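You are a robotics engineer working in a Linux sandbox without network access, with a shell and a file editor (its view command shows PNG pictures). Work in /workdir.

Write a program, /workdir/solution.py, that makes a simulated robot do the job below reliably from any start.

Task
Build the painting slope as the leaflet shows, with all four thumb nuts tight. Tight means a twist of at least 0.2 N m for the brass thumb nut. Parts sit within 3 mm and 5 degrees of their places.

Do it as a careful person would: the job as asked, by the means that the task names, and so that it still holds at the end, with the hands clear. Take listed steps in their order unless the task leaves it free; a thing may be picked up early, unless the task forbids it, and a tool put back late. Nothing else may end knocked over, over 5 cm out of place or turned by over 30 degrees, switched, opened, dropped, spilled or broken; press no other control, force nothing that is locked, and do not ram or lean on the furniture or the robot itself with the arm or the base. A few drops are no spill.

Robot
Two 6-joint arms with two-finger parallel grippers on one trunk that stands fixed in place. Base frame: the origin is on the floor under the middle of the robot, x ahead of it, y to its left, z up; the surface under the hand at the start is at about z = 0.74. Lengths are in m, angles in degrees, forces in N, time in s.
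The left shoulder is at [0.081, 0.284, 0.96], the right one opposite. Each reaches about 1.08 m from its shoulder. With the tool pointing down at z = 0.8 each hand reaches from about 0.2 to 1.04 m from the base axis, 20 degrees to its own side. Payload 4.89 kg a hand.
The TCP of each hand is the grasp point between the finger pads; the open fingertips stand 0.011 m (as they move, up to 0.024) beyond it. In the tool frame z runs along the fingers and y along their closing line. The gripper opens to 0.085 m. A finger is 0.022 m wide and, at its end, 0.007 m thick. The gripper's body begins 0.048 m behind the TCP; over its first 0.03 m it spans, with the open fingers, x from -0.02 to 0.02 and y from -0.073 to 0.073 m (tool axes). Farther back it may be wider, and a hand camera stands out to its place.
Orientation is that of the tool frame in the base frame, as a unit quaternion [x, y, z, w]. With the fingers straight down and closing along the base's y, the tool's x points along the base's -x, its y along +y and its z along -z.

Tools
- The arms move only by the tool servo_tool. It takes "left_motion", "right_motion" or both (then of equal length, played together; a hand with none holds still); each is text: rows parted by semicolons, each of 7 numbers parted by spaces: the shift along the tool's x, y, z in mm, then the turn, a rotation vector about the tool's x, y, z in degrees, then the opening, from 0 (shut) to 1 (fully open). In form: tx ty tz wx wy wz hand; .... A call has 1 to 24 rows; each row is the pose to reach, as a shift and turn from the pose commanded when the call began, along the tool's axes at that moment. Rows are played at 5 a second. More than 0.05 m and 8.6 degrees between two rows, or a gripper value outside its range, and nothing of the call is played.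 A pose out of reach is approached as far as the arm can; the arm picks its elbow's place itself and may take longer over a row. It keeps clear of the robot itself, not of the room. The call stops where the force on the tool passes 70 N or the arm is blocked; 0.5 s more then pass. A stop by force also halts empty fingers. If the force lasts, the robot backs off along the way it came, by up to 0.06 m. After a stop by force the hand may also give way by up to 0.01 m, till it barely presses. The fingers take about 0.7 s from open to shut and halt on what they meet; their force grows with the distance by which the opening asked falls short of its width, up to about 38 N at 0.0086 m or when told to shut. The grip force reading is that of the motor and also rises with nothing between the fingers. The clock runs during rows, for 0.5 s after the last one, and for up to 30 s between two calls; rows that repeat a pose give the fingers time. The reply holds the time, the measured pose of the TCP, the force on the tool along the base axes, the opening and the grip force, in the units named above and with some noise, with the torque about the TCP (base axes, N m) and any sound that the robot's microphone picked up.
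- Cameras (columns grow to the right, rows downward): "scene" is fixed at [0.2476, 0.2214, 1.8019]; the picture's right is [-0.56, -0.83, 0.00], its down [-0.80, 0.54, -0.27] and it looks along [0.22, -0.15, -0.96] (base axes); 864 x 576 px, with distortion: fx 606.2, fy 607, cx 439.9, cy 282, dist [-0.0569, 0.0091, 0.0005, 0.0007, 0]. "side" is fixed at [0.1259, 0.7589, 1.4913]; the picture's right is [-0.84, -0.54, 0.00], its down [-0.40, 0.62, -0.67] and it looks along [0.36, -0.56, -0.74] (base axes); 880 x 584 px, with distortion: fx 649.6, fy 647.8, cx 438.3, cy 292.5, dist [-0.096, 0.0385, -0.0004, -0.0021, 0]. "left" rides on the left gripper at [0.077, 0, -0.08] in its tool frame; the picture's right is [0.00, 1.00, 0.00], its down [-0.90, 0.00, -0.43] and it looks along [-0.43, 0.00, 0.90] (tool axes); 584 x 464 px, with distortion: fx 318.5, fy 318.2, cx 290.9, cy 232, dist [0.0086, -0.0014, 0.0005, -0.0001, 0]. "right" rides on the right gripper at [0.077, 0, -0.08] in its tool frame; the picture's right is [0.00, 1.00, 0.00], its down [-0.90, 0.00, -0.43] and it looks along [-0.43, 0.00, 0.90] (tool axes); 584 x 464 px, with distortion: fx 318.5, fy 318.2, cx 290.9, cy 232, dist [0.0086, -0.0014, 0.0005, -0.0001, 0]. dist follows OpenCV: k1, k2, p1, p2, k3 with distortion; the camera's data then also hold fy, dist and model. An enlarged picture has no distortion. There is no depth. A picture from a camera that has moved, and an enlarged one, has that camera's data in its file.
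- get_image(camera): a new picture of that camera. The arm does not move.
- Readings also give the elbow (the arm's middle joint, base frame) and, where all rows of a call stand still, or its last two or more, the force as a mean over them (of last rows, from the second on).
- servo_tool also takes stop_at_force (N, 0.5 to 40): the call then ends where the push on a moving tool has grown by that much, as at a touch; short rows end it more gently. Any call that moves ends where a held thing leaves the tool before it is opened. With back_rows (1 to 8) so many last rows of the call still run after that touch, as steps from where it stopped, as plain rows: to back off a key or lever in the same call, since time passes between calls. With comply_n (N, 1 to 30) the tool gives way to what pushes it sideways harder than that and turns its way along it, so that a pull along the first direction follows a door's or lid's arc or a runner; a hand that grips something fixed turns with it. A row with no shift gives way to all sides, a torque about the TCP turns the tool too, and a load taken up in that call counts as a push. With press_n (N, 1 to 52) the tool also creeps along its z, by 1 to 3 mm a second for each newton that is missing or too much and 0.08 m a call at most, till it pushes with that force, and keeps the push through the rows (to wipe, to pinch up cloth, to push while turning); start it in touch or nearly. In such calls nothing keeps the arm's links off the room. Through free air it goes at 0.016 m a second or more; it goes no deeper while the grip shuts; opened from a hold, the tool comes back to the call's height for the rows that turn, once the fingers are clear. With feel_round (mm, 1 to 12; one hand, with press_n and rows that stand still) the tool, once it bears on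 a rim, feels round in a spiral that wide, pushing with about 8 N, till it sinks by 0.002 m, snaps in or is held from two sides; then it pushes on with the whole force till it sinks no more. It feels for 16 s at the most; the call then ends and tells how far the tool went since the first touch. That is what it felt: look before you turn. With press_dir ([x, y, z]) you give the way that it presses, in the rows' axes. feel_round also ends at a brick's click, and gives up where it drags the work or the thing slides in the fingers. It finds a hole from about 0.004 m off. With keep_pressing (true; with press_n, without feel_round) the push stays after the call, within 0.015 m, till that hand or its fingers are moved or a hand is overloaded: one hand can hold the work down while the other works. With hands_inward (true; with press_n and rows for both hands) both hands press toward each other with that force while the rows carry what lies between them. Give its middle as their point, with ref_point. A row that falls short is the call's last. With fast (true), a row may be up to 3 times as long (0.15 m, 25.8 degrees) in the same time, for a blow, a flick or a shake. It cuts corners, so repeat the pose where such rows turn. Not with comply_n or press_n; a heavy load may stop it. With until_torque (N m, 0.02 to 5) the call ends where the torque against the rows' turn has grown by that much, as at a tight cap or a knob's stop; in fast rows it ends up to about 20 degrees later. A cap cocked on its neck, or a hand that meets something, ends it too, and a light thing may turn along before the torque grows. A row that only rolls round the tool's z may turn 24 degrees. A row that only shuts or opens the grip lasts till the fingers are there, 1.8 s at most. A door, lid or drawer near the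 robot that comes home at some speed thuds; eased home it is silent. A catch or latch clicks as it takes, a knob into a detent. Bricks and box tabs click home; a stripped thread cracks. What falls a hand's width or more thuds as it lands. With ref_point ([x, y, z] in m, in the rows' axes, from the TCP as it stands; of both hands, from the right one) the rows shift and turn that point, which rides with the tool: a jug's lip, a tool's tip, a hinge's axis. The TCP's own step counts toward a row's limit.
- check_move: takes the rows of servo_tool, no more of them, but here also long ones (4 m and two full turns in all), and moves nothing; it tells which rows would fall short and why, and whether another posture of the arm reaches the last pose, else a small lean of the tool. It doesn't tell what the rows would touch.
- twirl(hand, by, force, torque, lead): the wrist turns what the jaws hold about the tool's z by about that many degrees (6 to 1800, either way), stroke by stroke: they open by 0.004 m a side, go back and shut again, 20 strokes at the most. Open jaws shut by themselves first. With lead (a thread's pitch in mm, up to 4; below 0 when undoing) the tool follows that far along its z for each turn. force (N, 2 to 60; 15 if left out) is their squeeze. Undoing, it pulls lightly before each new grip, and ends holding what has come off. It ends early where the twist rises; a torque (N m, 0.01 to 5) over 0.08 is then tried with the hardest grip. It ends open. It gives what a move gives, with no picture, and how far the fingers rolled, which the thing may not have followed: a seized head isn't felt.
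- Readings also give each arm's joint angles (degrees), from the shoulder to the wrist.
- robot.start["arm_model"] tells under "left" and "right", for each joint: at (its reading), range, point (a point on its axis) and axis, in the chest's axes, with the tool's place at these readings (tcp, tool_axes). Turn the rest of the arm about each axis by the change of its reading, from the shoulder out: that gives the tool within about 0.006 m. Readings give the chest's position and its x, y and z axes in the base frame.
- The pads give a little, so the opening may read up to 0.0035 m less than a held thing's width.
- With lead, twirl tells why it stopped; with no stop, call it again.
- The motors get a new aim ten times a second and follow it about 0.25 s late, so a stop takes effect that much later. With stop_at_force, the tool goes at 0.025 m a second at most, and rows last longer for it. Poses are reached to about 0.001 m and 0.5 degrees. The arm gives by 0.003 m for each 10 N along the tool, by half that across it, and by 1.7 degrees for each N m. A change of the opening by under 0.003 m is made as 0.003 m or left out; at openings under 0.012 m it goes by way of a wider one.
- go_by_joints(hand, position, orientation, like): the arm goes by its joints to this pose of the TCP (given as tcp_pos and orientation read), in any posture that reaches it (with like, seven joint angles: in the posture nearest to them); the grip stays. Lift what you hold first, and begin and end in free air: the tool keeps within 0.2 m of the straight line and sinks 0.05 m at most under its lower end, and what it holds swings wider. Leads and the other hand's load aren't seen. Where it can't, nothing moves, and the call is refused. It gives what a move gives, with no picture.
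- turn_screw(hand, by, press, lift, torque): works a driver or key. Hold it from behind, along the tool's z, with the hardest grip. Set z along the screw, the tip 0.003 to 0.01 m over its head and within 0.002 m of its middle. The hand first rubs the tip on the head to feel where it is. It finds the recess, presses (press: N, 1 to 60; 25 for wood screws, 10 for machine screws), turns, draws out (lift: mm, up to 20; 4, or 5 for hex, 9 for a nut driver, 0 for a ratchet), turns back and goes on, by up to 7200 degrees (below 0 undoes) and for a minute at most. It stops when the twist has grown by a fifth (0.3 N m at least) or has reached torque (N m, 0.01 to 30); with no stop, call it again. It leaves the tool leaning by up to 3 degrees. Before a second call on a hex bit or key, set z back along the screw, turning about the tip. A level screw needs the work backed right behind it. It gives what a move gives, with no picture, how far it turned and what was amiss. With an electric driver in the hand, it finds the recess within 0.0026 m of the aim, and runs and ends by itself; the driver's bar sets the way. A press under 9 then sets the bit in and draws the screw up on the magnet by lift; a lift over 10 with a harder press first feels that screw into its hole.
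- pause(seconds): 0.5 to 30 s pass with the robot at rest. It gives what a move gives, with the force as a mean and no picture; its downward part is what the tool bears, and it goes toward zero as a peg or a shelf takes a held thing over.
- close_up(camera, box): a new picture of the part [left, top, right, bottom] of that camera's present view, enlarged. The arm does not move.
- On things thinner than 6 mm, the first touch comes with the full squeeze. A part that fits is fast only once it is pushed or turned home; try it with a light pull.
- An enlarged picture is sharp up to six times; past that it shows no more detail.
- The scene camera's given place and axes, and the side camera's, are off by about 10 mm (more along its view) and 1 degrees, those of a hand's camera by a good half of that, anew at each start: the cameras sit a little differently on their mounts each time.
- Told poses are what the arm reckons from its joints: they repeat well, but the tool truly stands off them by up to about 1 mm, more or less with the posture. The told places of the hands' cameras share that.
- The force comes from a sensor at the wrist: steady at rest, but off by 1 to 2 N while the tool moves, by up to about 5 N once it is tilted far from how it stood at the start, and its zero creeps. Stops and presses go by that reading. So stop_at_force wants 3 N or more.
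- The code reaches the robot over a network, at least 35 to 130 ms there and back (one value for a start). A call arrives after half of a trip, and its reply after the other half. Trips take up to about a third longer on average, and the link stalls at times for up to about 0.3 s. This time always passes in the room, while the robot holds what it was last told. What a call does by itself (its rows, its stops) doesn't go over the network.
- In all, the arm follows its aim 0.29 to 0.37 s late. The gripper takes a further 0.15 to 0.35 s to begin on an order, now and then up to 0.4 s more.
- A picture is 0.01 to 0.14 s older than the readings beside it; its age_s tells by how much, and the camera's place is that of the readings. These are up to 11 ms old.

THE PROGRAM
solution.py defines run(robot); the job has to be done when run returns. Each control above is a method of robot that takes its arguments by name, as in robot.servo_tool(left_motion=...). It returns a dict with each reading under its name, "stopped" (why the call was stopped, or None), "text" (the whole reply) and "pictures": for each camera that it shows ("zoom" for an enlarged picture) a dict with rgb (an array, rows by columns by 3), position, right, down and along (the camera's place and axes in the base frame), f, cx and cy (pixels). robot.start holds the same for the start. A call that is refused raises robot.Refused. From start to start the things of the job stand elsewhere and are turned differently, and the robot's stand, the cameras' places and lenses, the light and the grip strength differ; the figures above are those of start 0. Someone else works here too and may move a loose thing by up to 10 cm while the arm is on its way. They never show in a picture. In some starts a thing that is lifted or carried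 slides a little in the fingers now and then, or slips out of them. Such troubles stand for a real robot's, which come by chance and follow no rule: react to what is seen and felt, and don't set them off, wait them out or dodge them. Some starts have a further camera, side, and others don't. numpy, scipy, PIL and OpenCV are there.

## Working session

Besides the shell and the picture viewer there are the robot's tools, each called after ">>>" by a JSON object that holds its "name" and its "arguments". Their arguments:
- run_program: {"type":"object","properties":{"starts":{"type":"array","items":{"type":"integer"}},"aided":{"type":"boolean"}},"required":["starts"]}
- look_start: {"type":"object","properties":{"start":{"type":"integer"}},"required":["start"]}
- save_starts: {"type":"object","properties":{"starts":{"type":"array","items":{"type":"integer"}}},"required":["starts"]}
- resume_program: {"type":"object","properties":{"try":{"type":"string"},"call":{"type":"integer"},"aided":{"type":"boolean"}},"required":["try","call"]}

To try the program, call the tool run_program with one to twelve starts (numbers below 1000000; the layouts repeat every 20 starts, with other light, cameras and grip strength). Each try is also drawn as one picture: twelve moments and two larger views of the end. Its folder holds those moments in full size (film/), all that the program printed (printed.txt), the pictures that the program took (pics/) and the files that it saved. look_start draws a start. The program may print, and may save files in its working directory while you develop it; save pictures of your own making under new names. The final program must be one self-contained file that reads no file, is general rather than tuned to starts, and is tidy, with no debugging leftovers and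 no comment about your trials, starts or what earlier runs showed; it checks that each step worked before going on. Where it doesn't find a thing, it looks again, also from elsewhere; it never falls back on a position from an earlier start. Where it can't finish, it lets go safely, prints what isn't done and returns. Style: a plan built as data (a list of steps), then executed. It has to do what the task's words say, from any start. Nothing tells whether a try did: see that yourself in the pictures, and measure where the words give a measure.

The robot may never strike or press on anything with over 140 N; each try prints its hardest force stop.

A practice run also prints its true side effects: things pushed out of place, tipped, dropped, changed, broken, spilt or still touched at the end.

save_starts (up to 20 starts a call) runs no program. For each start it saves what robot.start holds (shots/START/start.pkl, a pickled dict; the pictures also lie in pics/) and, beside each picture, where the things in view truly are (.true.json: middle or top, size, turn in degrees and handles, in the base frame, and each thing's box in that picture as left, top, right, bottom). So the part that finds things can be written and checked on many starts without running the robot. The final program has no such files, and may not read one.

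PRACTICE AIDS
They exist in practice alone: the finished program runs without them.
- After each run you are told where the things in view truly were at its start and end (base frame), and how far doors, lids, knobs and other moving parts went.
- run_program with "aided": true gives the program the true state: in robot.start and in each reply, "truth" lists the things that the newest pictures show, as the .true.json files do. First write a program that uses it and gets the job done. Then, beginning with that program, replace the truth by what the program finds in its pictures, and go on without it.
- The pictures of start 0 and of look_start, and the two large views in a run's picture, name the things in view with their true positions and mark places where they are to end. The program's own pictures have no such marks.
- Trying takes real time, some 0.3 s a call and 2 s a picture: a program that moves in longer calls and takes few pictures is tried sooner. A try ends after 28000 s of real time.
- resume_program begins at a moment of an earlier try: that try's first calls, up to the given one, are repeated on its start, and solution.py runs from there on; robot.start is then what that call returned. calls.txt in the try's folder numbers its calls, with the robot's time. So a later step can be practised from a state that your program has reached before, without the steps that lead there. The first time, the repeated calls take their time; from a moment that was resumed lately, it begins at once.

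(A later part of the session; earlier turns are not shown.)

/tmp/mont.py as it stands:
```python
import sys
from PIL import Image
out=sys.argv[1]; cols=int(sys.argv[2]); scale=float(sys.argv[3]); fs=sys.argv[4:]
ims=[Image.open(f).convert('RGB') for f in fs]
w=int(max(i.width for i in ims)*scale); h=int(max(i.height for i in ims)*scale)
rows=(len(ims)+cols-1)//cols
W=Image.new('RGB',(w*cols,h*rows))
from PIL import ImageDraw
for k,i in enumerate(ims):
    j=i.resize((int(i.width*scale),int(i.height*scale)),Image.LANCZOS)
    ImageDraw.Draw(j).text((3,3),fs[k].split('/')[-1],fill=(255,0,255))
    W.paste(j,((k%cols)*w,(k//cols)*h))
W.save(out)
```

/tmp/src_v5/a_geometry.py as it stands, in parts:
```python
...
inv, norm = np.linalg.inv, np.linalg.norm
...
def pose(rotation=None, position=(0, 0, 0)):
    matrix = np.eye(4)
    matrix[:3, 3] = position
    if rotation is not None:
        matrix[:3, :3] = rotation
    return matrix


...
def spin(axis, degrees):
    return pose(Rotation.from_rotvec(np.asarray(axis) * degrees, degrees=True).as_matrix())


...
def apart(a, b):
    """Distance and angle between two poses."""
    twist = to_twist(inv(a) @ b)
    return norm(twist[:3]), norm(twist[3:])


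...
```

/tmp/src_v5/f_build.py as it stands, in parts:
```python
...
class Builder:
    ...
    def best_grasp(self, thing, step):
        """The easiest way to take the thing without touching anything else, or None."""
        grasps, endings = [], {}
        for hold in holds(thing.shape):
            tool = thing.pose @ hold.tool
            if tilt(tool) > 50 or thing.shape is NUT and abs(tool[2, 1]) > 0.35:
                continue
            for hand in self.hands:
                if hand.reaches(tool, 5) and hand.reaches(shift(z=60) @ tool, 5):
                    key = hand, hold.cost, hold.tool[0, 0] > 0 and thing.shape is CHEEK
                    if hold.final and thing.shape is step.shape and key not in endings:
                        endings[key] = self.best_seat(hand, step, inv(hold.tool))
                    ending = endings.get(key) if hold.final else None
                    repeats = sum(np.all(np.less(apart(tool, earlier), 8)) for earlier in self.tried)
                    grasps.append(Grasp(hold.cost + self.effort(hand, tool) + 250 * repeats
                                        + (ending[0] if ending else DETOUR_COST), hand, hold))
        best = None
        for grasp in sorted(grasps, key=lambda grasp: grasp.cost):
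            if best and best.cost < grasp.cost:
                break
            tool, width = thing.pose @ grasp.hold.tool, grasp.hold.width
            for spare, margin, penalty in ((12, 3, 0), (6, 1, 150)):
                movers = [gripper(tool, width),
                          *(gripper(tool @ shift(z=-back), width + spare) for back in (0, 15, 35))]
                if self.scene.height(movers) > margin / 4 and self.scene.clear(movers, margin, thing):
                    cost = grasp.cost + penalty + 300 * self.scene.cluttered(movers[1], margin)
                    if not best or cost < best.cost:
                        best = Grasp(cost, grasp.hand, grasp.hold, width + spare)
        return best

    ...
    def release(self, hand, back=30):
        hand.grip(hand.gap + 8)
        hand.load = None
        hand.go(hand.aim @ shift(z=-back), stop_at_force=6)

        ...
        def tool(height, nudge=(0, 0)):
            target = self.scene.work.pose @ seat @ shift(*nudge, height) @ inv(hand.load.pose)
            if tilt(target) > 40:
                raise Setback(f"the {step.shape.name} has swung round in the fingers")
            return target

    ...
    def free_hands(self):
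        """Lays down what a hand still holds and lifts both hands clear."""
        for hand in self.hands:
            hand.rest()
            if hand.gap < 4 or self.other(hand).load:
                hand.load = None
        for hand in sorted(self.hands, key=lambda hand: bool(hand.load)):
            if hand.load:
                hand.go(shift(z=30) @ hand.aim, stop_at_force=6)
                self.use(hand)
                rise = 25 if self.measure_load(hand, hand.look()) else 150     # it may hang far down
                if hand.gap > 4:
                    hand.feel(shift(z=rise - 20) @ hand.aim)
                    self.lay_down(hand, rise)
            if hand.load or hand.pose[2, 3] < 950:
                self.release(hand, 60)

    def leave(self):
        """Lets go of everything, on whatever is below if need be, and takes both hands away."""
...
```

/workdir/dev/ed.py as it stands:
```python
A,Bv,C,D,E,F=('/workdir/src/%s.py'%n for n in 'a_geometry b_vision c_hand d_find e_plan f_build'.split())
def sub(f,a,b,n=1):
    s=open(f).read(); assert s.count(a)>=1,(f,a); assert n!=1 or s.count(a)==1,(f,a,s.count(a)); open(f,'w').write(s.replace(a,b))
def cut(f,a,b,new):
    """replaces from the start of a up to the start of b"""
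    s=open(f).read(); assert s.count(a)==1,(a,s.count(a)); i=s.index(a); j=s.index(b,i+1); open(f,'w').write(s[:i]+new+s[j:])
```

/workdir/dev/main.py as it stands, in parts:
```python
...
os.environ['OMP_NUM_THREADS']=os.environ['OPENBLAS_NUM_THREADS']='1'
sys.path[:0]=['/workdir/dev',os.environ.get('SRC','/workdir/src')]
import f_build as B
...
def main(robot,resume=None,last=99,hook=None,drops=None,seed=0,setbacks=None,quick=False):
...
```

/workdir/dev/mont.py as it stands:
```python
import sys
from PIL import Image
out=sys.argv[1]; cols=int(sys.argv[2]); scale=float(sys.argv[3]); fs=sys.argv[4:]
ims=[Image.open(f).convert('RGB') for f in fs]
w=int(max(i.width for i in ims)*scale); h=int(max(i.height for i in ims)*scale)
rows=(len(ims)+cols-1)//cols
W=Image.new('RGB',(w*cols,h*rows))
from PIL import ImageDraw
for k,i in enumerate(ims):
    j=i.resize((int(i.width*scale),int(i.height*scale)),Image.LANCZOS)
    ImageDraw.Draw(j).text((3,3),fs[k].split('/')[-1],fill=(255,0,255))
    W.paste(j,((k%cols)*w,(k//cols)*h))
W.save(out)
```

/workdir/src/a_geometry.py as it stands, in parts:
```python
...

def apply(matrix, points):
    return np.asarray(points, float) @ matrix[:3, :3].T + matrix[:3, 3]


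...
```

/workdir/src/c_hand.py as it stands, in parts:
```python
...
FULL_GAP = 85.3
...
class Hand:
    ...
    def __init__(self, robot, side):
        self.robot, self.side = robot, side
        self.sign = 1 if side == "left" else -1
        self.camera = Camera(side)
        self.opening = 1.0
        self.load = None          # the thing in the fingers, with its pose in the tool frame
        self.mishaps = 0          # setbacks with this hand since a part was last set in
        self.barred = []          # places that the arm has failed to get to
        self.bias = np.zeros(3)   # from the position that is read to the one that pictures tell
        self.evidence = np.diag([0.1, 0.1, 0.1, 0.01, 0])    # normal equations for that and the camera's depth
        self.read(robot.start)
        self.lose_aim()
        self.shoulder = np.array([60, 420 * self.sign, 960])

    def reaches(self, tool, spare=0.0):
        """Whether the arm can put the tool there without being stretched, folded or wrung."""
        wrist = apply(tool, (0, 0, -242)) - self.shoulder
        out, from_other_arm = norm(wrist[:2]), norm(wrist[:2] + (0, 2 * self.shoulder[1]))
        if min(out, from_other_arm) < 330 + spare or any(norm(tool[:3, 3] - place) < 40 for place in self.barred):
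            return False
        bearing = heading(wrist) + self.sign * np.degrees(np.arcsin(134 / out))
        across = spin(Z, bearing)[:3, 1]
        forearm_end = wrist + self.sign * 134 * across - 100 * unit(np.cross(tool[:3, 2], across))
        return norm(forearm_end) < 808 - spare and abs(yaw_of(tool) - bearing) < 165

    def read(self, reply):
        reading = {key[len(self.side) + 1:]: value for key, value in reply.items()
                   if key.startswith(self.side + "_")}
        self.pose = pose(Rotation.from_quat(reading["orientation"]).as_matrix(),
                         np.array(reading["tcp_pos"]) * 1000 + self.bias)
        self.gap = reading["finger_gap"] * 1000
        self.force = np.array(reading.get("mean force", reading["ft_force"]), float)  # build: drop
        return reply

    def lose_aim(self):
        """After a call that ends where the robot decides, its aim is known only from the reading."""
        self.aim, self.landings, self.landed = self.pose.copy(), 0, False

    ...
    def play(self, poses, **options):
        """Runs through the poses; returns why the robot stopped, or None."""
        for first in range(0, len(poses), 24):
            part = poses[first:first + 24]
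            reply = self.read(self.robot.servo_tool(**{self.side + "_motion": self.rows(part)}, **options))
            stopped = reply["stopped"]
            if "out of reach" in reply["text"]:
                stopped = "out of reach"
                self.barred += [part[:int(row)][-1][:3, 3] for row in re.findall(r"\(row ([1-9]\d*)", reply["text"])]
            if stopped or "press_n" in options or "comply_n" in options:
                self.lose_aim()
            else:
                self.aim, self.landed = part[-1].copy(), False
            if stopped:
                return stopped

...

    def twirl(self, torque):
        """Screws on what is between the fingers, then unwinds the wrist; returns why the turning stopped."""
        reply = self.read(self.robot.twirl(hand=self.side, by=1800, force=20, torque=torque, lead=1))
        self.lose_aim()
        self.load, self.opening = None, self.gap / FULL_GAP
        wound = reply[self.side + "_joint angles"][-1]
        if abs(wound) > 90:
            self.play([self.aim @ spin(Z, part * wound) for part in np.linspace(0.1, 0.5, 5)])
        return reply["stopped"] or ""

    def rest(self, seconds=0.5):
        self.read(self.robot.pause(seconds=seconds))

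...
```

```bash
cd /workdir; grep -n -B2 -A3 twirl runs/023_start202/calls.txt | cut -c1-200; cp solution.py /tmp/sol_023.py; cat > solution.py <<'E'
def run(robot):
    show=lambda r:print({k:v for k,v in r.items() if k in('right_joint angles','right_orientation','right_finger_gap','stopped')}, [l for l in r['text'].split('\n') if 'reach' in l])
    show(robot.start)
    o=robot.start['right_finger_gap']/0.0853
    for d in (20,-20,-20):
        show(robot.servo_tool(right_motion='0 0 0 0 0 %f %f; 0 0 0 0 0 %f %f; 0 0 0 0 0 %f %f'%(d,o,d,o,d,o)))
E
```

```text
330-330 711.1 s get_image
331-331 713.2 s servo_tool
332:332 778.7 s twirl
333-333 779.8 s servo_tool
334-334 780.9 s pause
335-335 782.0 s pause
```

>>> {"name": "resume_program", "arguments": {"try": "023_start202", "call": 332}}

```text
start 202: the program ran to its end; ended at 783 s after 3 calls; force stops 0; side effects: none; picture: runs/024_start202/film.png
truly, at the start (base frame, m): slope base middle [0.665, -0.045, 0.758], turned -90.0 degrees; sloping cheek middle [0.65, -0.22, 0.793], turned -90.0 degrees; sloping cheek middle [0.65, -0.275, 0.793], turned -90.0 degrees; notched tie bar middle [0.65, -0.325, 0.761], turned 0.0 degrees; beech slat middle [0.64, 0.118, 0.753], turned 0.0 degrees; beech slat middle [0.64, 0.167, 0.753], turned 0.0 degrees; beech slat middle [0.518, 0.215, 0.753], turned 174.0 degrees; beech slat middle [0.64, 0.265, 0.753], turned 0.0 degrees; beech slat middle [0.64, 0.314, 0.753], turned 0.0 degrees; thick ledge middle [0.515, -0.045, 0.761], turned -90.0 degrees; thin rail middle [0.462, -0.045, 0.755], turned -90.0 degrees; brass thumb nut middle [0.5, -0.38, 0.756], turned 90.0 degrees; brass thumb nut middle [0.443, -0.349, 0.756], turned 51.0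 degrees; brass thumb nut middle [0.621, -0.372, 0.756], turned -103.0 degrees; brass thumb nut middle [0.597, -0.43, 0.749], turned -93.0 degrees; grey drawing board middle [0.61, -0.04, 0.748], turned -90.0 degrees
truly, at the end (base frame, m): slope base middle [0.665, -0.045, 0.758], turned -90.0 degrees; sloping cheek middle [0.665, -0.135, 0.8], turned -90.0 degrees; sloping cheek middle [0.665, 0.045, 0.8], turned -90.0 degrees; notched tie bar middle [0.679, -0.045, 0.789], turned 90.0 degrees; beech slat middle [0.611, -0.045, 0.791], turned -90.0 degrees; beech slat middle [0.637, -0.045, 0.798], turned -90.0 degrees; beech slat middle [0.716, -0.045, 0.819], turned 90.0 degrees; beech slat middle [0.663, -0.045, 0.805], turned -90.0 degrees; beech slat middle [0.69, -0.045, 0.812], turned -90.0 degrees; thick ledge middle [0.583, -0.045, 0.795], turned -90.0 degrees; thin rail middle [0.747, -0.045, 0.825], turned -90.0 degrees; brass thumb nut middle [0.5, -0.38, 0.756], turned 90.0 degrees; brass thumb nut middle [0.583, -0.135, 0.817], turned 91.0 degrees; brass thumb nut middle [0.621, -0.372, 0.756], turned -103.0 degrees; brass thumb nut middle [0.597, -0.43, 0.749], turned -93.0 degrees; grey drawing board middle [0.61, -0.04, 0.748], turned -90.0 degrees
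{'stopped': None, 'right_orientation': [0.921, 0.391, -0.004, -0.004], 'right_finger_gap': 0.0384, 'right_joint angles': [15.4, 26.2, 0.0, 105.1, 130.7, 89.7, 149.5]} []
{'stopped': None, 'right_orientation': [0.975, 0.223, -0.004, -0.003], 'right_finger_gap': 0.0384, 'right_joint angles': [15.4, 26.2, 0.0, 105.2, 130.8, 89.6, 169.6]} []
{'stopped': None, 'right_orientation': [0.921, 0.39, -0.005, -0.003], 'right_finger_gap': 0.0384, 'right_joint angles': [15.5, 26.2, 0.0, 105.0, 130.7, 89.8, 149.5]} []
{'stopped': None, 'right_orientation': [0.839, 0.543, -0.005, -0.002], 'right_finger_gap': 0.0384, 'right_joint angles': [15.5, 26.2, 0.0, 105.0, 130.6, 90.0, 129.8]} []
```

```bash
cd /workdir; cat > /tmp/e9.py <<'E'
import sys; sys.path.insert(0,'/workdir/dev')
from ed import *
cut(C,'    def twirl(self','    def rest(self','''    def unwind(self):
        """Rolls the wrist half way back if it is wound far round."""
        if abs(self.wound) > 120:
            self.play([self.aim @ spin(Z, -part * self.wound) for part in np.linspace(0.1, 0.5, 5)])

    def twirl(self, torque):
        """Screws on what is between the fingers and lets go of it; returns why the turning stopped."""
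        reply = self.read(self.robot.twirl(hand=self.side, by=1800, force=20, torque=torque, lead=1))
        self.lose_aim()
        self.load, self.opening = None, self.gap / FULL_GAP
        self.unwind()
        return reply["stopped"] or ""

''')
sub(C,'''        self.gap = reading["finger_gap"] * 1000
''','''        self.gap = reading["finger_gap"] * 1000
        self.wound = -self.sign * reading["joint angles"][-1]       # the wrist's roll about the tool's z
''')
sub(C,"self.barred = []          # places that","self.barred = []          # poses that")
sub(C,"or any(norm(tool[:3, 3] - place) < 40 for place in self.barred):","or any(alike(tool, barred, 40) for barred in self.barred):")
sub(C,'part[:int(row)][-1][:3, 3] for row','part[:int(row)][-1] for row')
sub(A,'def apply(matrix','''def alike(a, b, limit):
    return max(apart(a, b)) < limit


def apply(matrix''')
sub(F,"sum(np.all(np.less(apart(tool, earlier), 8)) for earlier in self.tried)","sum(alike(tool, earlier, 8) for earlier in self.tried)")
sub(F,'''            if hand.load or hand.pose[2, 3] < 950:
                self.release(hand, 60)
''','''            if hand.load or hand.pose[2, 3] < 950:
                self.release(hand, 60)
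            hand.unwind()
''')
E
python /tmp/e9.py; cat > solution.py <<'E'
import sys; sys.path[:0]=['/workdir/dev','/workdir/src']
from main import main
def hook(b,step,lost):
    for h in b.hands: h.read(b.robot.last)
    b.scene.table=1; b.scene.complete=True
def run(robot): main(robot,resume='022_start101/ck995.pkl',hook=hook,setbacks=3)
E
grep -n "^995 " runs/022_start101/calls.txt; python - <<'E'
import glob,os
fs=sorted(glob.glob('/workdir/runs/023_start218/pics/*.png'),key=lambda f:int(os.path.basename(f).split('_')[0]))
print([os.path.basename(f)[:-4] for f in fs[80:175]])
E
awk 'NR>=240 && NR<=420 {printf "%s:%s ",$1,substr($4,1,3)}' runs/023_start218/calls.txt
```

```text
995:995 2607.9 s get_image
['236_left', '238_left', '240_left', '242_left', '246_left', '251_left', '255_left', '257_left', '259_left', '263_left', '265_left', '267_left', '269_left', '273_left', '278_left', '281_left', '284_left', '286_left', '290_left', '292_left', '294_left', '296_left', '299_left', '305_left', '307_left', '309_left', '311_left', '313_left', '315_left', '318_left', '321_left', '323_left', '325_left', '328_left', '330_left', '332_left', '335_left', '337_left', '340_left', '342_left', '344_left', '349_left', '360_left', '362_left', '364_left', '366_left', '370_right', '372_right', '374_right', '376_right', '378_right', '380_right', '382_right', '384_right', '386_right', '388_right', '391_right', '393_right', '396_left', '398_left', '401_left', '407_left', '410_left', '412_left', '414_left', '416_left', '418_left', '421_left', '423_left', '426_left', '429_left', '432_left', '434_left', '436_left', '438_left', '441_left', '443_left', '445_left', '450_left', '462_right', '464_right', '466_right', '468_right', '471_left', '473_left', '475_left', '478_left', '480_left', '482_left',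 '484_left', '486_left', '488_left', '490_left', '492_left', '494_left']
240:ser 241:get 242:ser 243:ser 244:get 245:ser 246:get 247:ser 248:get 249:ser 250:ser 251:ser 252:get 253:ser 254:get 255:ser 256:get 257:ser 258:get 259:ser 260:ser 261:get 262:ser 263:ser 264:ser 265:ser 266:get 267:ser 268:get 269:ser 270:get 271:ser 272:get 273:ser 274:get 275:ser 276:get 277:ser 278:ser 279:get 280:ser 281:get 282:ser 283:get 284:ser 285:get 286:ser 287:ser 288:get 289:ser 290:get 291:ser 292:get 293:ser 294:ser 295:get 296:ser 297:get 298:ser 299:ser 300:get 301:ser 302:get 303:ser 304:get 305:ser 306:pau 307:pau 308:ser 309:get 310:ser 311:ser 312:ser 313:ser 314:ser 315:ser 316:ser 317:ser 318:ser 319:get 320:ser 321:get 322:ser 323:get 324:ser 325:get 326:ser 327:ser 328:get 329:ser 330:get 331:ser 332:get 333:ser 334:get 335:ser 336:get 337:ser 338:get 339:ser 340:get 341:ser 342:get 343:ser 344:get 345:ser 346:get 347:ser 348:get 349:ser 350:get 351:ser 352:ser 353:get 354:ser 355:get 356:ser 357:ser 358:get 359:ser 360:ser 361:ser 362:ser 363:get 364:ser 365:ser 366:get 367:ser 368:get 369:ser 370:get 371:ser 372:get 373:ser 374:get 375:ser 376:ser 377:get 378:ser 379:get 380:ser 381:ser 382:get 383:ser 384:get 385:ser 386:ser 387:get 388:ser 389:get 390:ser 391:get 392:ser 393:get 394:ser 395:ser 396:get 397:ser 398:get 399:ser 400:get 401:ser 402:pau 403:pau 404:ser 405:get 406:ser 407:ser 408:ser 409:ser 410:ser 411:ser 412:ser 413:ser 414:ser 415:ser 416:get 417:ser 418:get 419:ser 420:get 
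```

>>> {"name": "resume_program", "arguments": {"try": "022_start101", "call": 995}}

```text
start 101: the program ran to its end; ended at 3173 s after 117 calls; force stops 0; side effects: none; picture: runs/025_start101/film.png
truly, at the start (base frame, m): slope base middle [0.706, 0.096, 0.758], turned 18.0 degrees; sloping cheek middle [0.664, -0.065, 0.793], turned -89.0 degrees; sloping cheek middle [0.665, -0.12, 0.793], turned -89.0 degrees; notched tie bar middle [0.666, -0.17, 0.761], turned 1.0 degrees; beech slat middle [0.649, 0.272, 0.753], turned 1.0 degrees; beech slat middle [0.648, 0.321, 0.753], turned 1.0 degrees; beech slat middle [0.475, 0.314, 0.753], turned -83.0 degrees; beech slat middle [0.646, 0.419, 0.753], turned 1.0 degrees; beech slat middle [0.59, 0.502, 0.749], turned 1.0 degrees; thick ledge middle [0.526, 0.107, 0.761], turned -89.0 degrees; thin rail middle [0.473, 0.03, 0.755], turned -87.0 degrees; brass thumb nut middle [0.517, -0.228, 0.756], turned 91.0 degrees; brass thumb nut middle [0.446, -0.258, 0.752], turned -112.0 degrees; brass thumb nut middle [0.618, -0.231, 0.756], turned 105.0 degrees; brass thumb nut middle [0.737, -0.251, 0.756], turned 45.0 degrees; grey drawing board middle [0.621, 0.114, 0.748], turned -89.0 degrees
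truly, at the end (base frame, m): slope base middle [0.705, 0.097, 0.758], turned 18.0 degrees; sloping cheek middle [0.791, 0.124, 0.8], turned -162.0 degrees; sloping cheek middle [0.62, 0.069, 0.8], turned -162.0 degrees; notched tie bar middle [0.709, 0.084, 0.789], turned 18.0 degrees; beech slat middle [0.713, 0.073, 0.812], turned 18.0 degrees; beech slat middle [0.705, 0.098, 0.805], turned 18.0 degrees; beech slat middle [0.697, 0.123, 0.798], turned 18.0 degrees; beech slat middle [0.721, 0.048, 0.819], turned 18.0 degrees; beech slat middle [0.689, 0.148, 0.791], turned 18.0 degrees; thick ledge middle [0.68, 0.175, 0.795], turned 18.0 degrees; thin rail middle [0.73, 0.019, 0.825], turned 18.0 degrees; brass thumb nut middle [0.595, 0.147, 0.814], turned 138.0 degrees; brass thumb nut middle [0.816, 0.046, 0.838], turned -108.0 degrees; brass thumb nut middle [0.766, 0.202, 0.814], turned -92.0 degrees; brass thumb nut middle [0.645, -0.009, 0.838], turned -13.0 degrees; clear pane middle [0.605, -0.545, 0.777], turned -90.0 degrees
```

```bash
cd /workdir; grep -v stays runs/025_start101/out.txt | grep -E "^(==|twirl|thumb|seated|UNDONE|laid|Trace|grasp)" | cut -c1-140; grep -A2 twirl runs/025_start101/calls.log | cut -c1-190; cd runs/023_start218/pics; python /workdir/dev/mont.py /workdir/pics/o.png 4 0.85 305_left.png 307_left.png 313_left.png 318_left.png 321_left.png 328_left.png 335_left.png 337_left.png 344_left.png 407_left.png 418_left.png 421_left.png
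```

```text
== 12 thumb nut 3 call 995  real 0 cpu 1
grasp left 458.68 True 38 [ 0.    0.   20.03  0.    0.   60.  ] 60.0 2.15
twirl  [  0.92   0.01  22.37  -2.04   0.04 -26.34] 38.2
twirl the twist at the wrist rose to the torque asked for [-0.03 -0.94 20.87  0.18 -0.69 12.09] 39.8
seated 0.84 0.99 [ 0.53 -0.36 -0.17  0.43  0.    0.  ]
thumb nut 3: in place
== 13 thumb nut 4 call 1023  real 264 cpu 10
grasp right 1830.21 False 38 [  5.01   8.68  17.35 -15.69  27.18  58.57] 5.91 20.63
laid [474.45  37.23 756.  ] 25.36 25.36
grasp left 431.36 True 38 [ 0.    0.   20.03  0.    0.   90.  ] 0.0 2.56
twirl  [  2.46   0.27  21.41  -0.61   1.11 -22.62] 38.2
twirl the twist at the wrist rose to the torque asked for [ 0.65 -0.41 19.62 -0.17 -0.35  6.24] 39.8
seated 0.81 0.98 [0.56 0.   0.24 0.62 0.   0.  ]
thumb nut 4: in place
== 13 thumb nut 4 call 1072 lost real 543 cpu 21
UNDONE []
1013 154s(115.4) twirl ['left'] {'hand': 'left', 'by': 1800, 'force': 20, 'torque': 0.27, 'lead': 1} p[646.6, -9.8, 863.7] F[0.3, -0.4, 1.1] T[0.07, 0.03, 0.01] g38.2/0N fingers rolled: 1120
1014 155s(1.6) servo_tool ['left'] {} p[646.6, -9.8, 863.7] F[0.2, -0.4, 1.0] T[0.09, 0.01, -0.01] g38.2/0N 
1015 156s(0.9) servo_tool ['left'] {} p[646.8, -9.8, 863.8] F[0.3, -0.4, 1.2] T[0.07, 0.01, -0.01] g38.2/0N 
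--
1017 257s(97.8) twirl ['left'] {'hand': 'left', 'by': 1800, 'force': 20, 'torque': 0.27, 'lead': 1} p[645.4, -9.2, 862.2] F[0.6, -0.3, 1.1] T[0.06, 0.06, 0.02] g39.8/0N STOP the twist at the
1018 258s(1.2) servo_tool ['left'] {} p[645.4, -9.3, 862.2] F[0.7, -0.3, 1.0] T[0.06, 0.08, 0.02] g47.6/0N 
1019 259s(1.2) servo_tool ['left'] {'stop_at_force': 6} p[645.3, -9.4, 891.7] F[-0.6, 0.3, 0.5] T[-0.03, -0.13, 0.0] g47.6/0N 
--
1062 441s(81.6) twirl ['left'] {'hand': 'left', 'by': 1800, 'force': 20, 'torque': 0.27, 'lead': 1} p[817.9, 44.7, 862.6] F[0.4, -0.4, 0.3] T[0.06, 0.01, 0.01] g38.2/0N fingers rolled: 1120.
1063 443s(1.5) servo_tool ['left'] {} p[818.0, 45.0, 862.8] F[0.4, 0.0, 0.5] T[0.02, 0.02, -0.01] g38.2/0N 
1064 443s(0.5) servo_tool ['left'] {} p[818.0, 45.1, 862.7] F[0.4, 0.1, 0.4] T[0.01, 0.01, -0.01] g38.2/0N 
--
1066 537s(91.9) twirl ['left'] {'hand': 'left', 'by': 1800, 'force': 20, 'torque': 0.27, 'lead': 1} p[816.8, 46.5, 861.0] F[0.0, -0.4, 1.0] T[0.06, -0.04, 0.01] g39.8/0N STOP the twist at th
1067 538s(0.7) servo_tool ['left'] {} p[816.8, 46.5, 861.0] F[0.1, -0.3, 1.4] T[0.04, 0.0, 0.01] g47.6/0N 
1068 539s(1.0) servo_tool ['left'] {'stop_at_force': 6} p[816.9, 46.6, 891.4] F[0.3, -0.4, 0.5] T[0.05, 0.01, 0.0] g47.6/0N 
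```

View /workdir/pics/o.png

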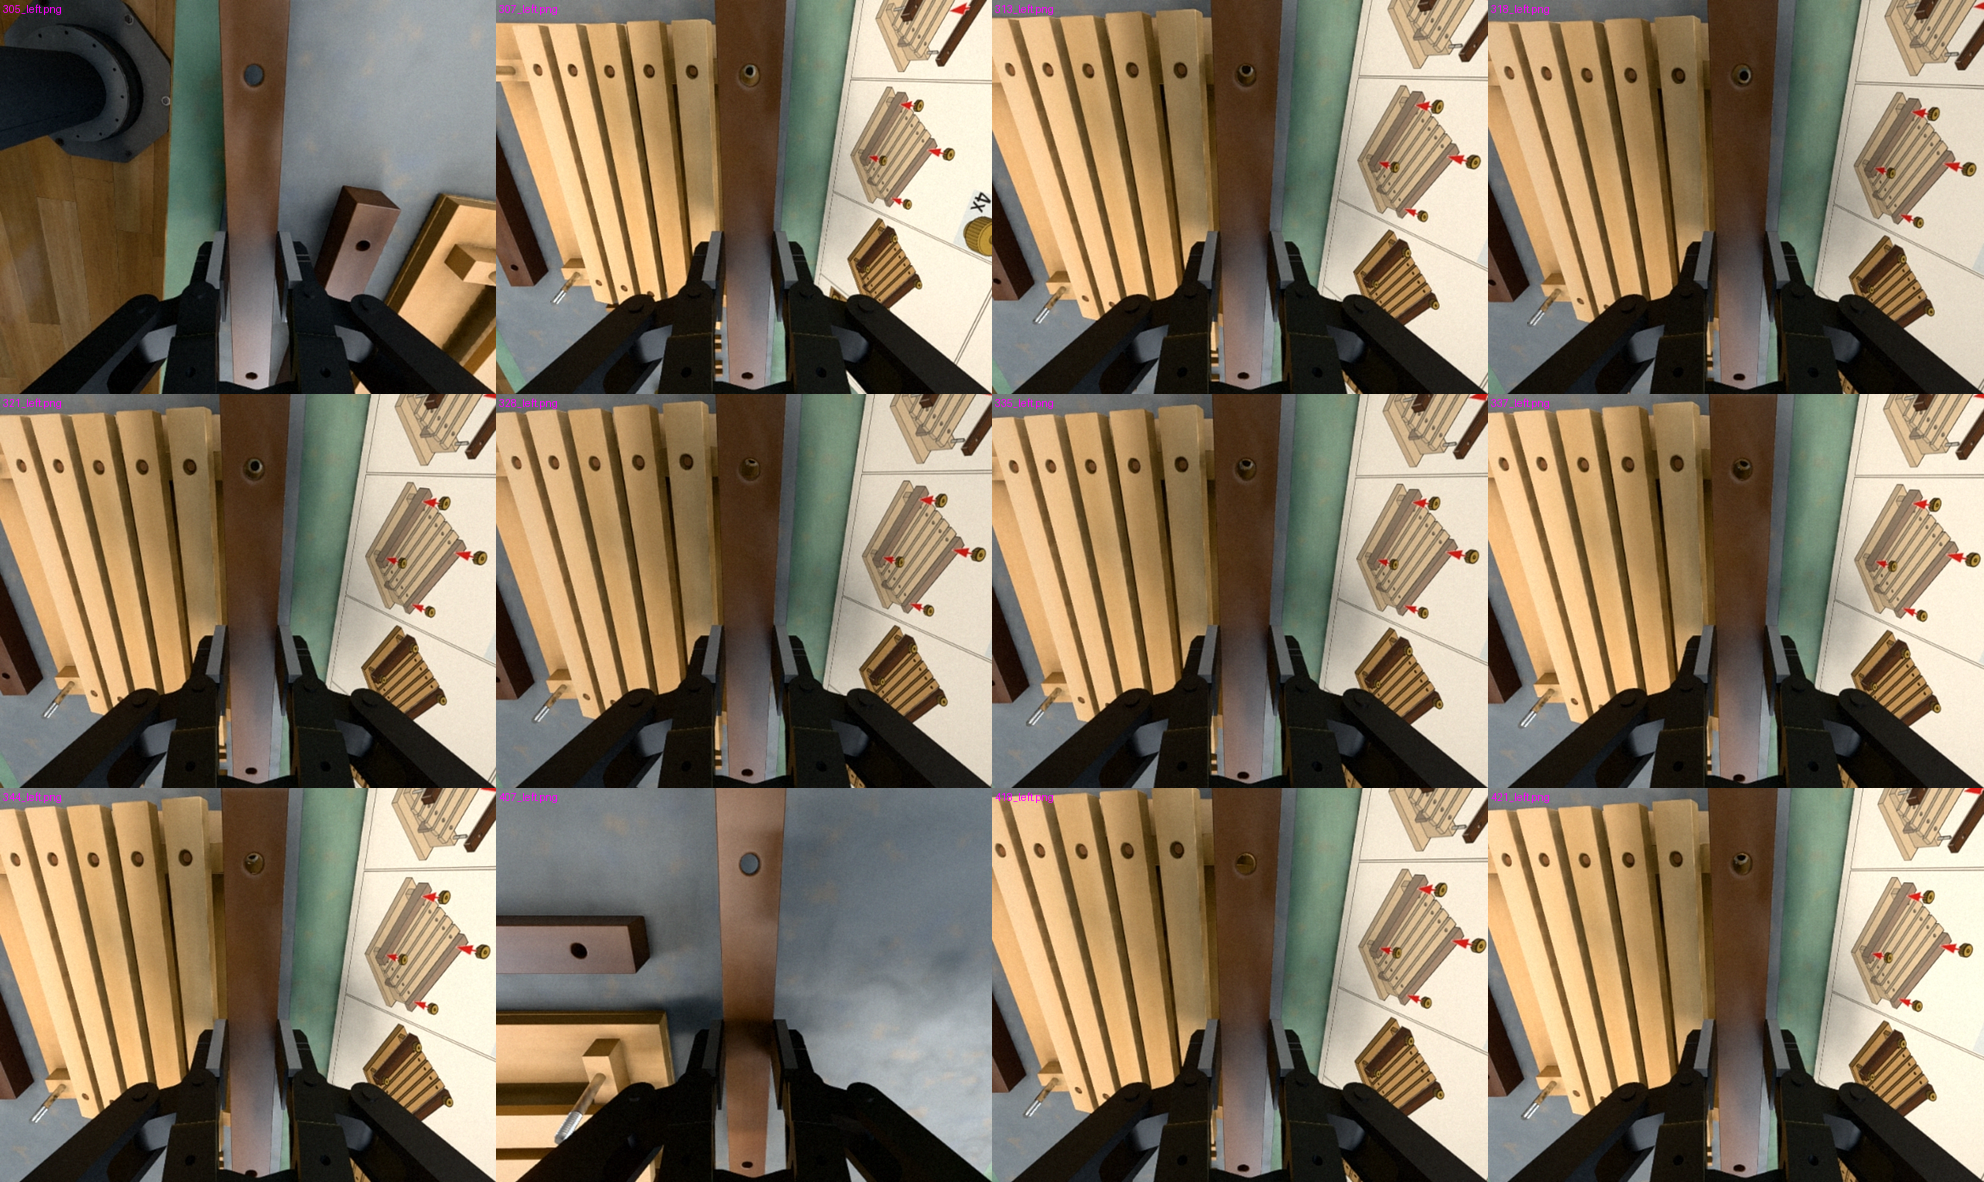

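```bash
cd /workdir && cp -r src /tmp/src_v6 && cat solution.py | head -40 && cat dev/main.py && wc -l src/*.py && ls runs | tail -30
```

```text
import sys; sys.path[:0]=['/workdir/dev','/workdir/src']
from main import main
def hook(b,step,lost):
    for h in b.hands: h.read(b.robot.last)
    b.scene.table=1; b.scene.complete=True
def run(robot): main(robot,resume='022_start101/ck995.pkl',hook=hook,setbacks=3)
# dev driver: checkpoints between steps, resume, deliberate drops
import sys,os,pickle,json,traceback,io,time,shutil,re
os.environ['OMP_NUM_THREADS']=os.environ['OPENBLAS_NUM_THREADS']='1'
sys.path[:0]=['/workdir/dev',os.environ.get('SRC','/workdir/src')]
import f_build as B
import numpy as np
from rec import Rec
import cv2; cv2.setNumThreads(1)
SH={k:getattr(B,k) for k in('BASE','CHEEK','TIE','SLAT','RAIL','LEDGE','NUT','MAT','LEAFLET')}
SH.update({s.name+'#':s for s in B.PLAN}); ID={id(v):k for k,v in SH.items()}
class Pk(pickle.Pickler):
    def persistent_id(s,o):
        if isinstance(o,Rec): return 'robot'
        return ID.get(id(o))
def loadck(f,robot=None):
    class U(pickle.Unpickler):
        def persistent_load(s,p): return robot if p=='robot' else SH[p]
    return U(open(f,'rb')).load()
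class Stop(BaseException): pass
def dropper(prob,seed):
    """opens the fingers somewhere on the way to the seat, once a step, with the chance prob(step index)"""
    rng=np.random.default_rng(seed); seen=set(); set_in=B.Builder.set_in; travel=B.Builder.travel; armed=[0]
    def s_in(b,hand,step):
        k=B.PLAN.index(step); armed[0]=k not in seen and rng.random()<prob(k); seen.add(k); return set_in(b,hand,step)
    def trav(b,hand,target,more=()):
        if armed[0] and hand.load:
            armed[0]=0; poses=[hand.aim]
            for t in (*b.route(hand,target,more),target): poses+=B.between(poses[-1],t,10,4)
            n=rng.integers(2,len(poses)+1); hand.play(poses[1:n],stop_at_force=6)
            print('DROP',hand.load.shape.name,'%d/%d'%(n,len(poses)),(hand.pose@hand.load.pose)[:3,3],'call',b.robot.n)
            hand.grip(hand.gap+10); hand.play([hand.aim]*2); hand.grip(0); raise B.Setback('dropped')
        return travel(b,hand,target,more)
    B.Builder.set_in=s_in; B.Builder.travel=trav
def main(robot,resume=None,last=99,hook=None,drops=None,seed=0,setbacks=None,quick=False):
    real=sys.stdout; sys.stdout=open('out.txt','w',buffering=1)
    robot=Rec(robot); t0=time.time(); start=int(re.findall(r'start(\d+)',os.getcwd())[-1])
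    if drops: dropper(drops,[seed,start])
    if setbacks: B.MOST_SETBACKS=setbacks
    if resume:
        b,lost,n0=loadck('/workdir/runs/'+resume,robot); robot.n=n0
    else: b=B.Builder(robot)
    b.lost=bool(resume) and lost
    def checkpoint(b,steps,lost):
        step=steps[0] if steps else B.PLAN[-1]; k=B.PLAN.index(step)
        Pk(open('ck%d.pkl'%robot.n,'wb')).dump((b,lost,robot.n))
        print('==',k,step.name,'call',robot.n,'lost' if lost else '','real %.0f cpu %.0f'%(time.time()-t0,time.process_time())); robot.name=step.name
        if k>last: raise Stop
        if hook: hook(b,step,lost)
    B.checkpoint=checkpoint
    try:
        B.build(b); b.leave(); print('UNDONE',[s.name for s in b.scene.to_do()][:1])
    except Stop: pass
    except Exception: traceback.print_exc(file=sys.stdout)
    sys.stdout.flush(); sys.stdout=real
  339 src/a_geometry.py
  216 src/b_vision.py
  155 src/c_hand.py
  346 src/d_find.py
  271 src/e_plan.py
  635 src/f_build.py
 1962 total
017_start6
018_start13
019_start13
020_start13
021_start103
021_start104
021_start105
021_start106
021_start108
021_start109
021_start110
021_start15
022_start100
022_start101
022_start111
022_start112
022_start114
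022_start116
022_start117
022_start119
023_start200
023_start201
023_start202
023_start207
023_start213
023_start215
023_start217
023_start218
024_start202
025_start101
```

```bash
cd /workdir && cat src/c_hand.py
```

```text
from b_vision import *  # build: drop


# ---------------------------------------------------------------- the hands

DOWN = pose(np.diag([-1.0, 1.0, -1.0]))
CAMERA_IN_TOOL = pose(np.c_[(0, 1, 0), (-0.90238, 0, -0.43094), (-0.43094, 0, 0.90238)], (77, 0, -80))
FULL_GAP = 85.3


class Setback(Exception):
    """A step did not work this time."""


def yaw_of(tool):
    """How far the tool is turned about the vertical from its usual way of pointing down."""
    _, _, z, w = Rotation.from_matrix((tool @ DOWN)[:3, :3]).as_quat(canonical=True)
    return np.degrees(2 * np.arctan2(z, w))


def tool_at(position, yaw=0.0, lean=0.0):
    """The tool pointing down, turned by yaw, its tip swung toward its camera's side by lean."""
    return pose(None, position) @ spin(Z, yaw) @ spin(Y, lean) @ DOWN


def tool_viewing(point, distance, yaw=0.0, lean=15.0):
    """The tool pose whose camera has the point in the middle of its picture."""
    camera = tool_at((0, 0, 0), yaw, lean) @ CAMERA_IN_TOOL
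    return tool_at(point - camera[:3, 2] * distance - camera[:3, 3], yaw, lean)


def between(a, b, step, turn):
    """Poses from a (left out) to b, turning about the vertical the way that the wrist can."""
    yaws = yaw_of(a), yaw_of(b)
    leans = [to_twist(spin(Z, -yaw) @ tool @ DOWN)[3:] for yaw, tool in zip(yaws, (a, b))]
    travel, swing = norm(b[:3, 3] - a[:3, 3]), np.hypot(yaws[1] - yaws[0], norm(leans[1] - leans[0]))
    count = int(max(1, np.ceil(travel / step), np.ceil(swing / turn)))
    return [pose(None, (1 - k) * a[:3, 3] + k * b[:3, 3]) @ spin(Z, (1 - k) * yaws[0] + k * yaws[1])
            @ from_twist(np.r_[0, 0, 0, (1 - k) * leans[0] + k * leans[1]]) @ DOWN
            for k in np.arange(1, count + 1) / count]


class Hand:
    """One arm with its gripper and camera. aim is the pose last commanded, pose the one read."""

    def __init__(self, robot, side):
        self.robot, self.side = robot, side
        self.sign = 1 if side == "left" else -1
        self.camera = Camera(side)
        self.opening = 1.0
        self.load = None          # the thing in the fingers, with its pose in the tool frame
        self.mishaps = 0          # setbacks with this hand since a part was last set in
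        self.barred = []          # poses that the arm has failed to get to
        self.bias = np.zeros(3)   # from the position that is read to the one that pictures tell
        self.evidence = np.diag([0.1, 0.1, 0.1, 0.01, 0])    # normal equations for that and the camera's depth
        self.read(robot.start)
        self.lose_aim()
        self.shoulder = np.array([60, 420 * self.sign, 960])

    def reaches(self, tool, spare=0.0):
        """Whether the arm can put the tool there without being stretched, folded or wrung."""
        wrist = apply(tool, (0, 0, -242)) - self.shoulder
        out, from_other_arm = norm(wrist[:2]), norm(wrist[:2] + (0, 2 * self.shoulder[1]))
        if min(out, from_other_arm) < 330 + spare or any(alike(tool, barred, 40) for barred in self.barred):
            return False
        bearing = heading(wrist) + self.sign * np.degrees(np.arcsin(134 / out))
        across = spin(Z, bearing)[:3, 1]
        forearm_end = wrist + self.sign * 134 * across - 100 * unit(np.cross(tool[:3, 2], across))
        return norm(forearm_end) < 808 - spare and abs(yaw_of(tool) - bearing) < 165

    def read(self, reply):
        reading = {key[len(self.side) + 1:]: value for key, value in reply.items()
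                   if key.startswith(self.side + "_")}
        self.pose = pose(Rotation.from_quat(reading["orientation"]).as_matrix(),
                         np.array(reading["tcp_pos"]) * 1000 + self.bias)
        self.gap = reading["finger_gap"] * 1000
        self.wound = -self.sign * reading["joint angles"][-1]       # the wrist's roll about the tool's z
        self.force = np.array(reading.get("mean force", reading["ft_force"]), float)  # build: drop
        return reply

    def lose_aim(self):
        """After a call that ends where the robot decides, its aim is known only from the reading."""
        self.aim, self.landings, self.landed = self.pose.copy(), 0, False

    def rows(self, poses):
        return "; ".join(" ".join(f"{value:.3f}" for value in (*to_twist(inv(self.aim) @ p), self.opening))
                         for p in poses)

    def play(self, poses, **options):
        """Runs through the poses; returns why the robot stopped, or None."""
        for first in range(0, len(poses), 24):
            part = poses[first:first + 24]
            reply = self.read(self.robot.servo_tool(**{self.side + "_motion": self.rows(part)}, **options))
            stopped = reply["stopped"]
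            if "out of reach" in reply["text"]:
                stopped = "out of reach"
                self.barred += [part[:int(row)][-1] for row in re.findall(r"\(row ([1-9]\d*)", reply["text"])]
            if stopped or "press_n" in options or "comply_n" in options:
                self.lose_aim()
            else:
                self.aim, self.landed = part[-1].copy(), False
            if stopped:
                return stopped

    def go(self, *targets, step=40.0, turn=7.0, **options):
        poses = [self.aim]
        for target in targets:
            poses += between(poses[-1], target, step, turn)
        return self.play(poses[1:] + [poses[-1]] * 2, **options)

    def fly(self, *targets, **options):
        """A move through free air."""
        stopped = self.go(*targets, **options)
        if stopped:
            raise Setback(f"the {self.side} arm was stopped: {stopped}")
        self.landed = True

    def feel(self, *targets):
        """A slow move that should be free, but ends at a light touch; tilting upsets the force reading."""
        tilting = max(angle(self.aim[:3, 2], target[:3, 2]) for target in targets)
        self.fly(*targets, stop_at_force=4 + 0.08 * tilting)

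    def grip(self, gap):
        self.opening = float(np.clip(gap / FULL_GAP, 0, 1))
        self.play([self.aim] * 2)

    def unwind(self):
        """Rolls the wrist half way back if it is wound far round."""
        if abs(self.wound) > 120:
            self.play([self.aim @ spin(Z, -part * self.wound) for part in np.linspace(0.1, 0.5, 5)])

    def twirl(self, torque):
        """Screws on what is between the fingers and lets go of it; returns why the turning stopped."""
        reply = self.read(self.robot.twirl(hand=self.side, by=1800, force=20, torque=torque, lead=1))
        self.lose_aim()
        self.load, self.opening = None, self.gap / FULL_GAP
        self.unwind()
        return reply["stopped"] or ""

    def rest(self, seconds=0.5):
        self.read(self.robot.pause(seconds=seconds))

    def look(self):
        """A picture from the hand's camera; the place told with it is steadier than the readings."""
        view = View(self.camera, self.robot.get_image(camera=self.side)["pictures"][self.side])
        told, along = view.told @ inv(CAMERA_IN_TOOL), view.told[:3, 2]
        rows = np.c_[np.eye(3), along, (told - self.pose)[:3, 3] + self.bias]
        self.evidence += rows.T @ rows
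        self.bias, depth = np.split(np.linalg.solve(self.evidence[:4, :4], self.evidence[:4, 4]), [3])
        self.pose = shift(*-depth * along) @ told
        if self.landed:           # the arm lands a little off each time, but on its aim on average
            self.landings, self.landed = min(self.landings + 1, 3), False
            self.aim = self.aim @ from_twist(to_twist(inv(self.aim) @ self.pose) / self.landings)
        view.gripper = Thing(finger_shape(self.gap), self.pose)
        return view
```

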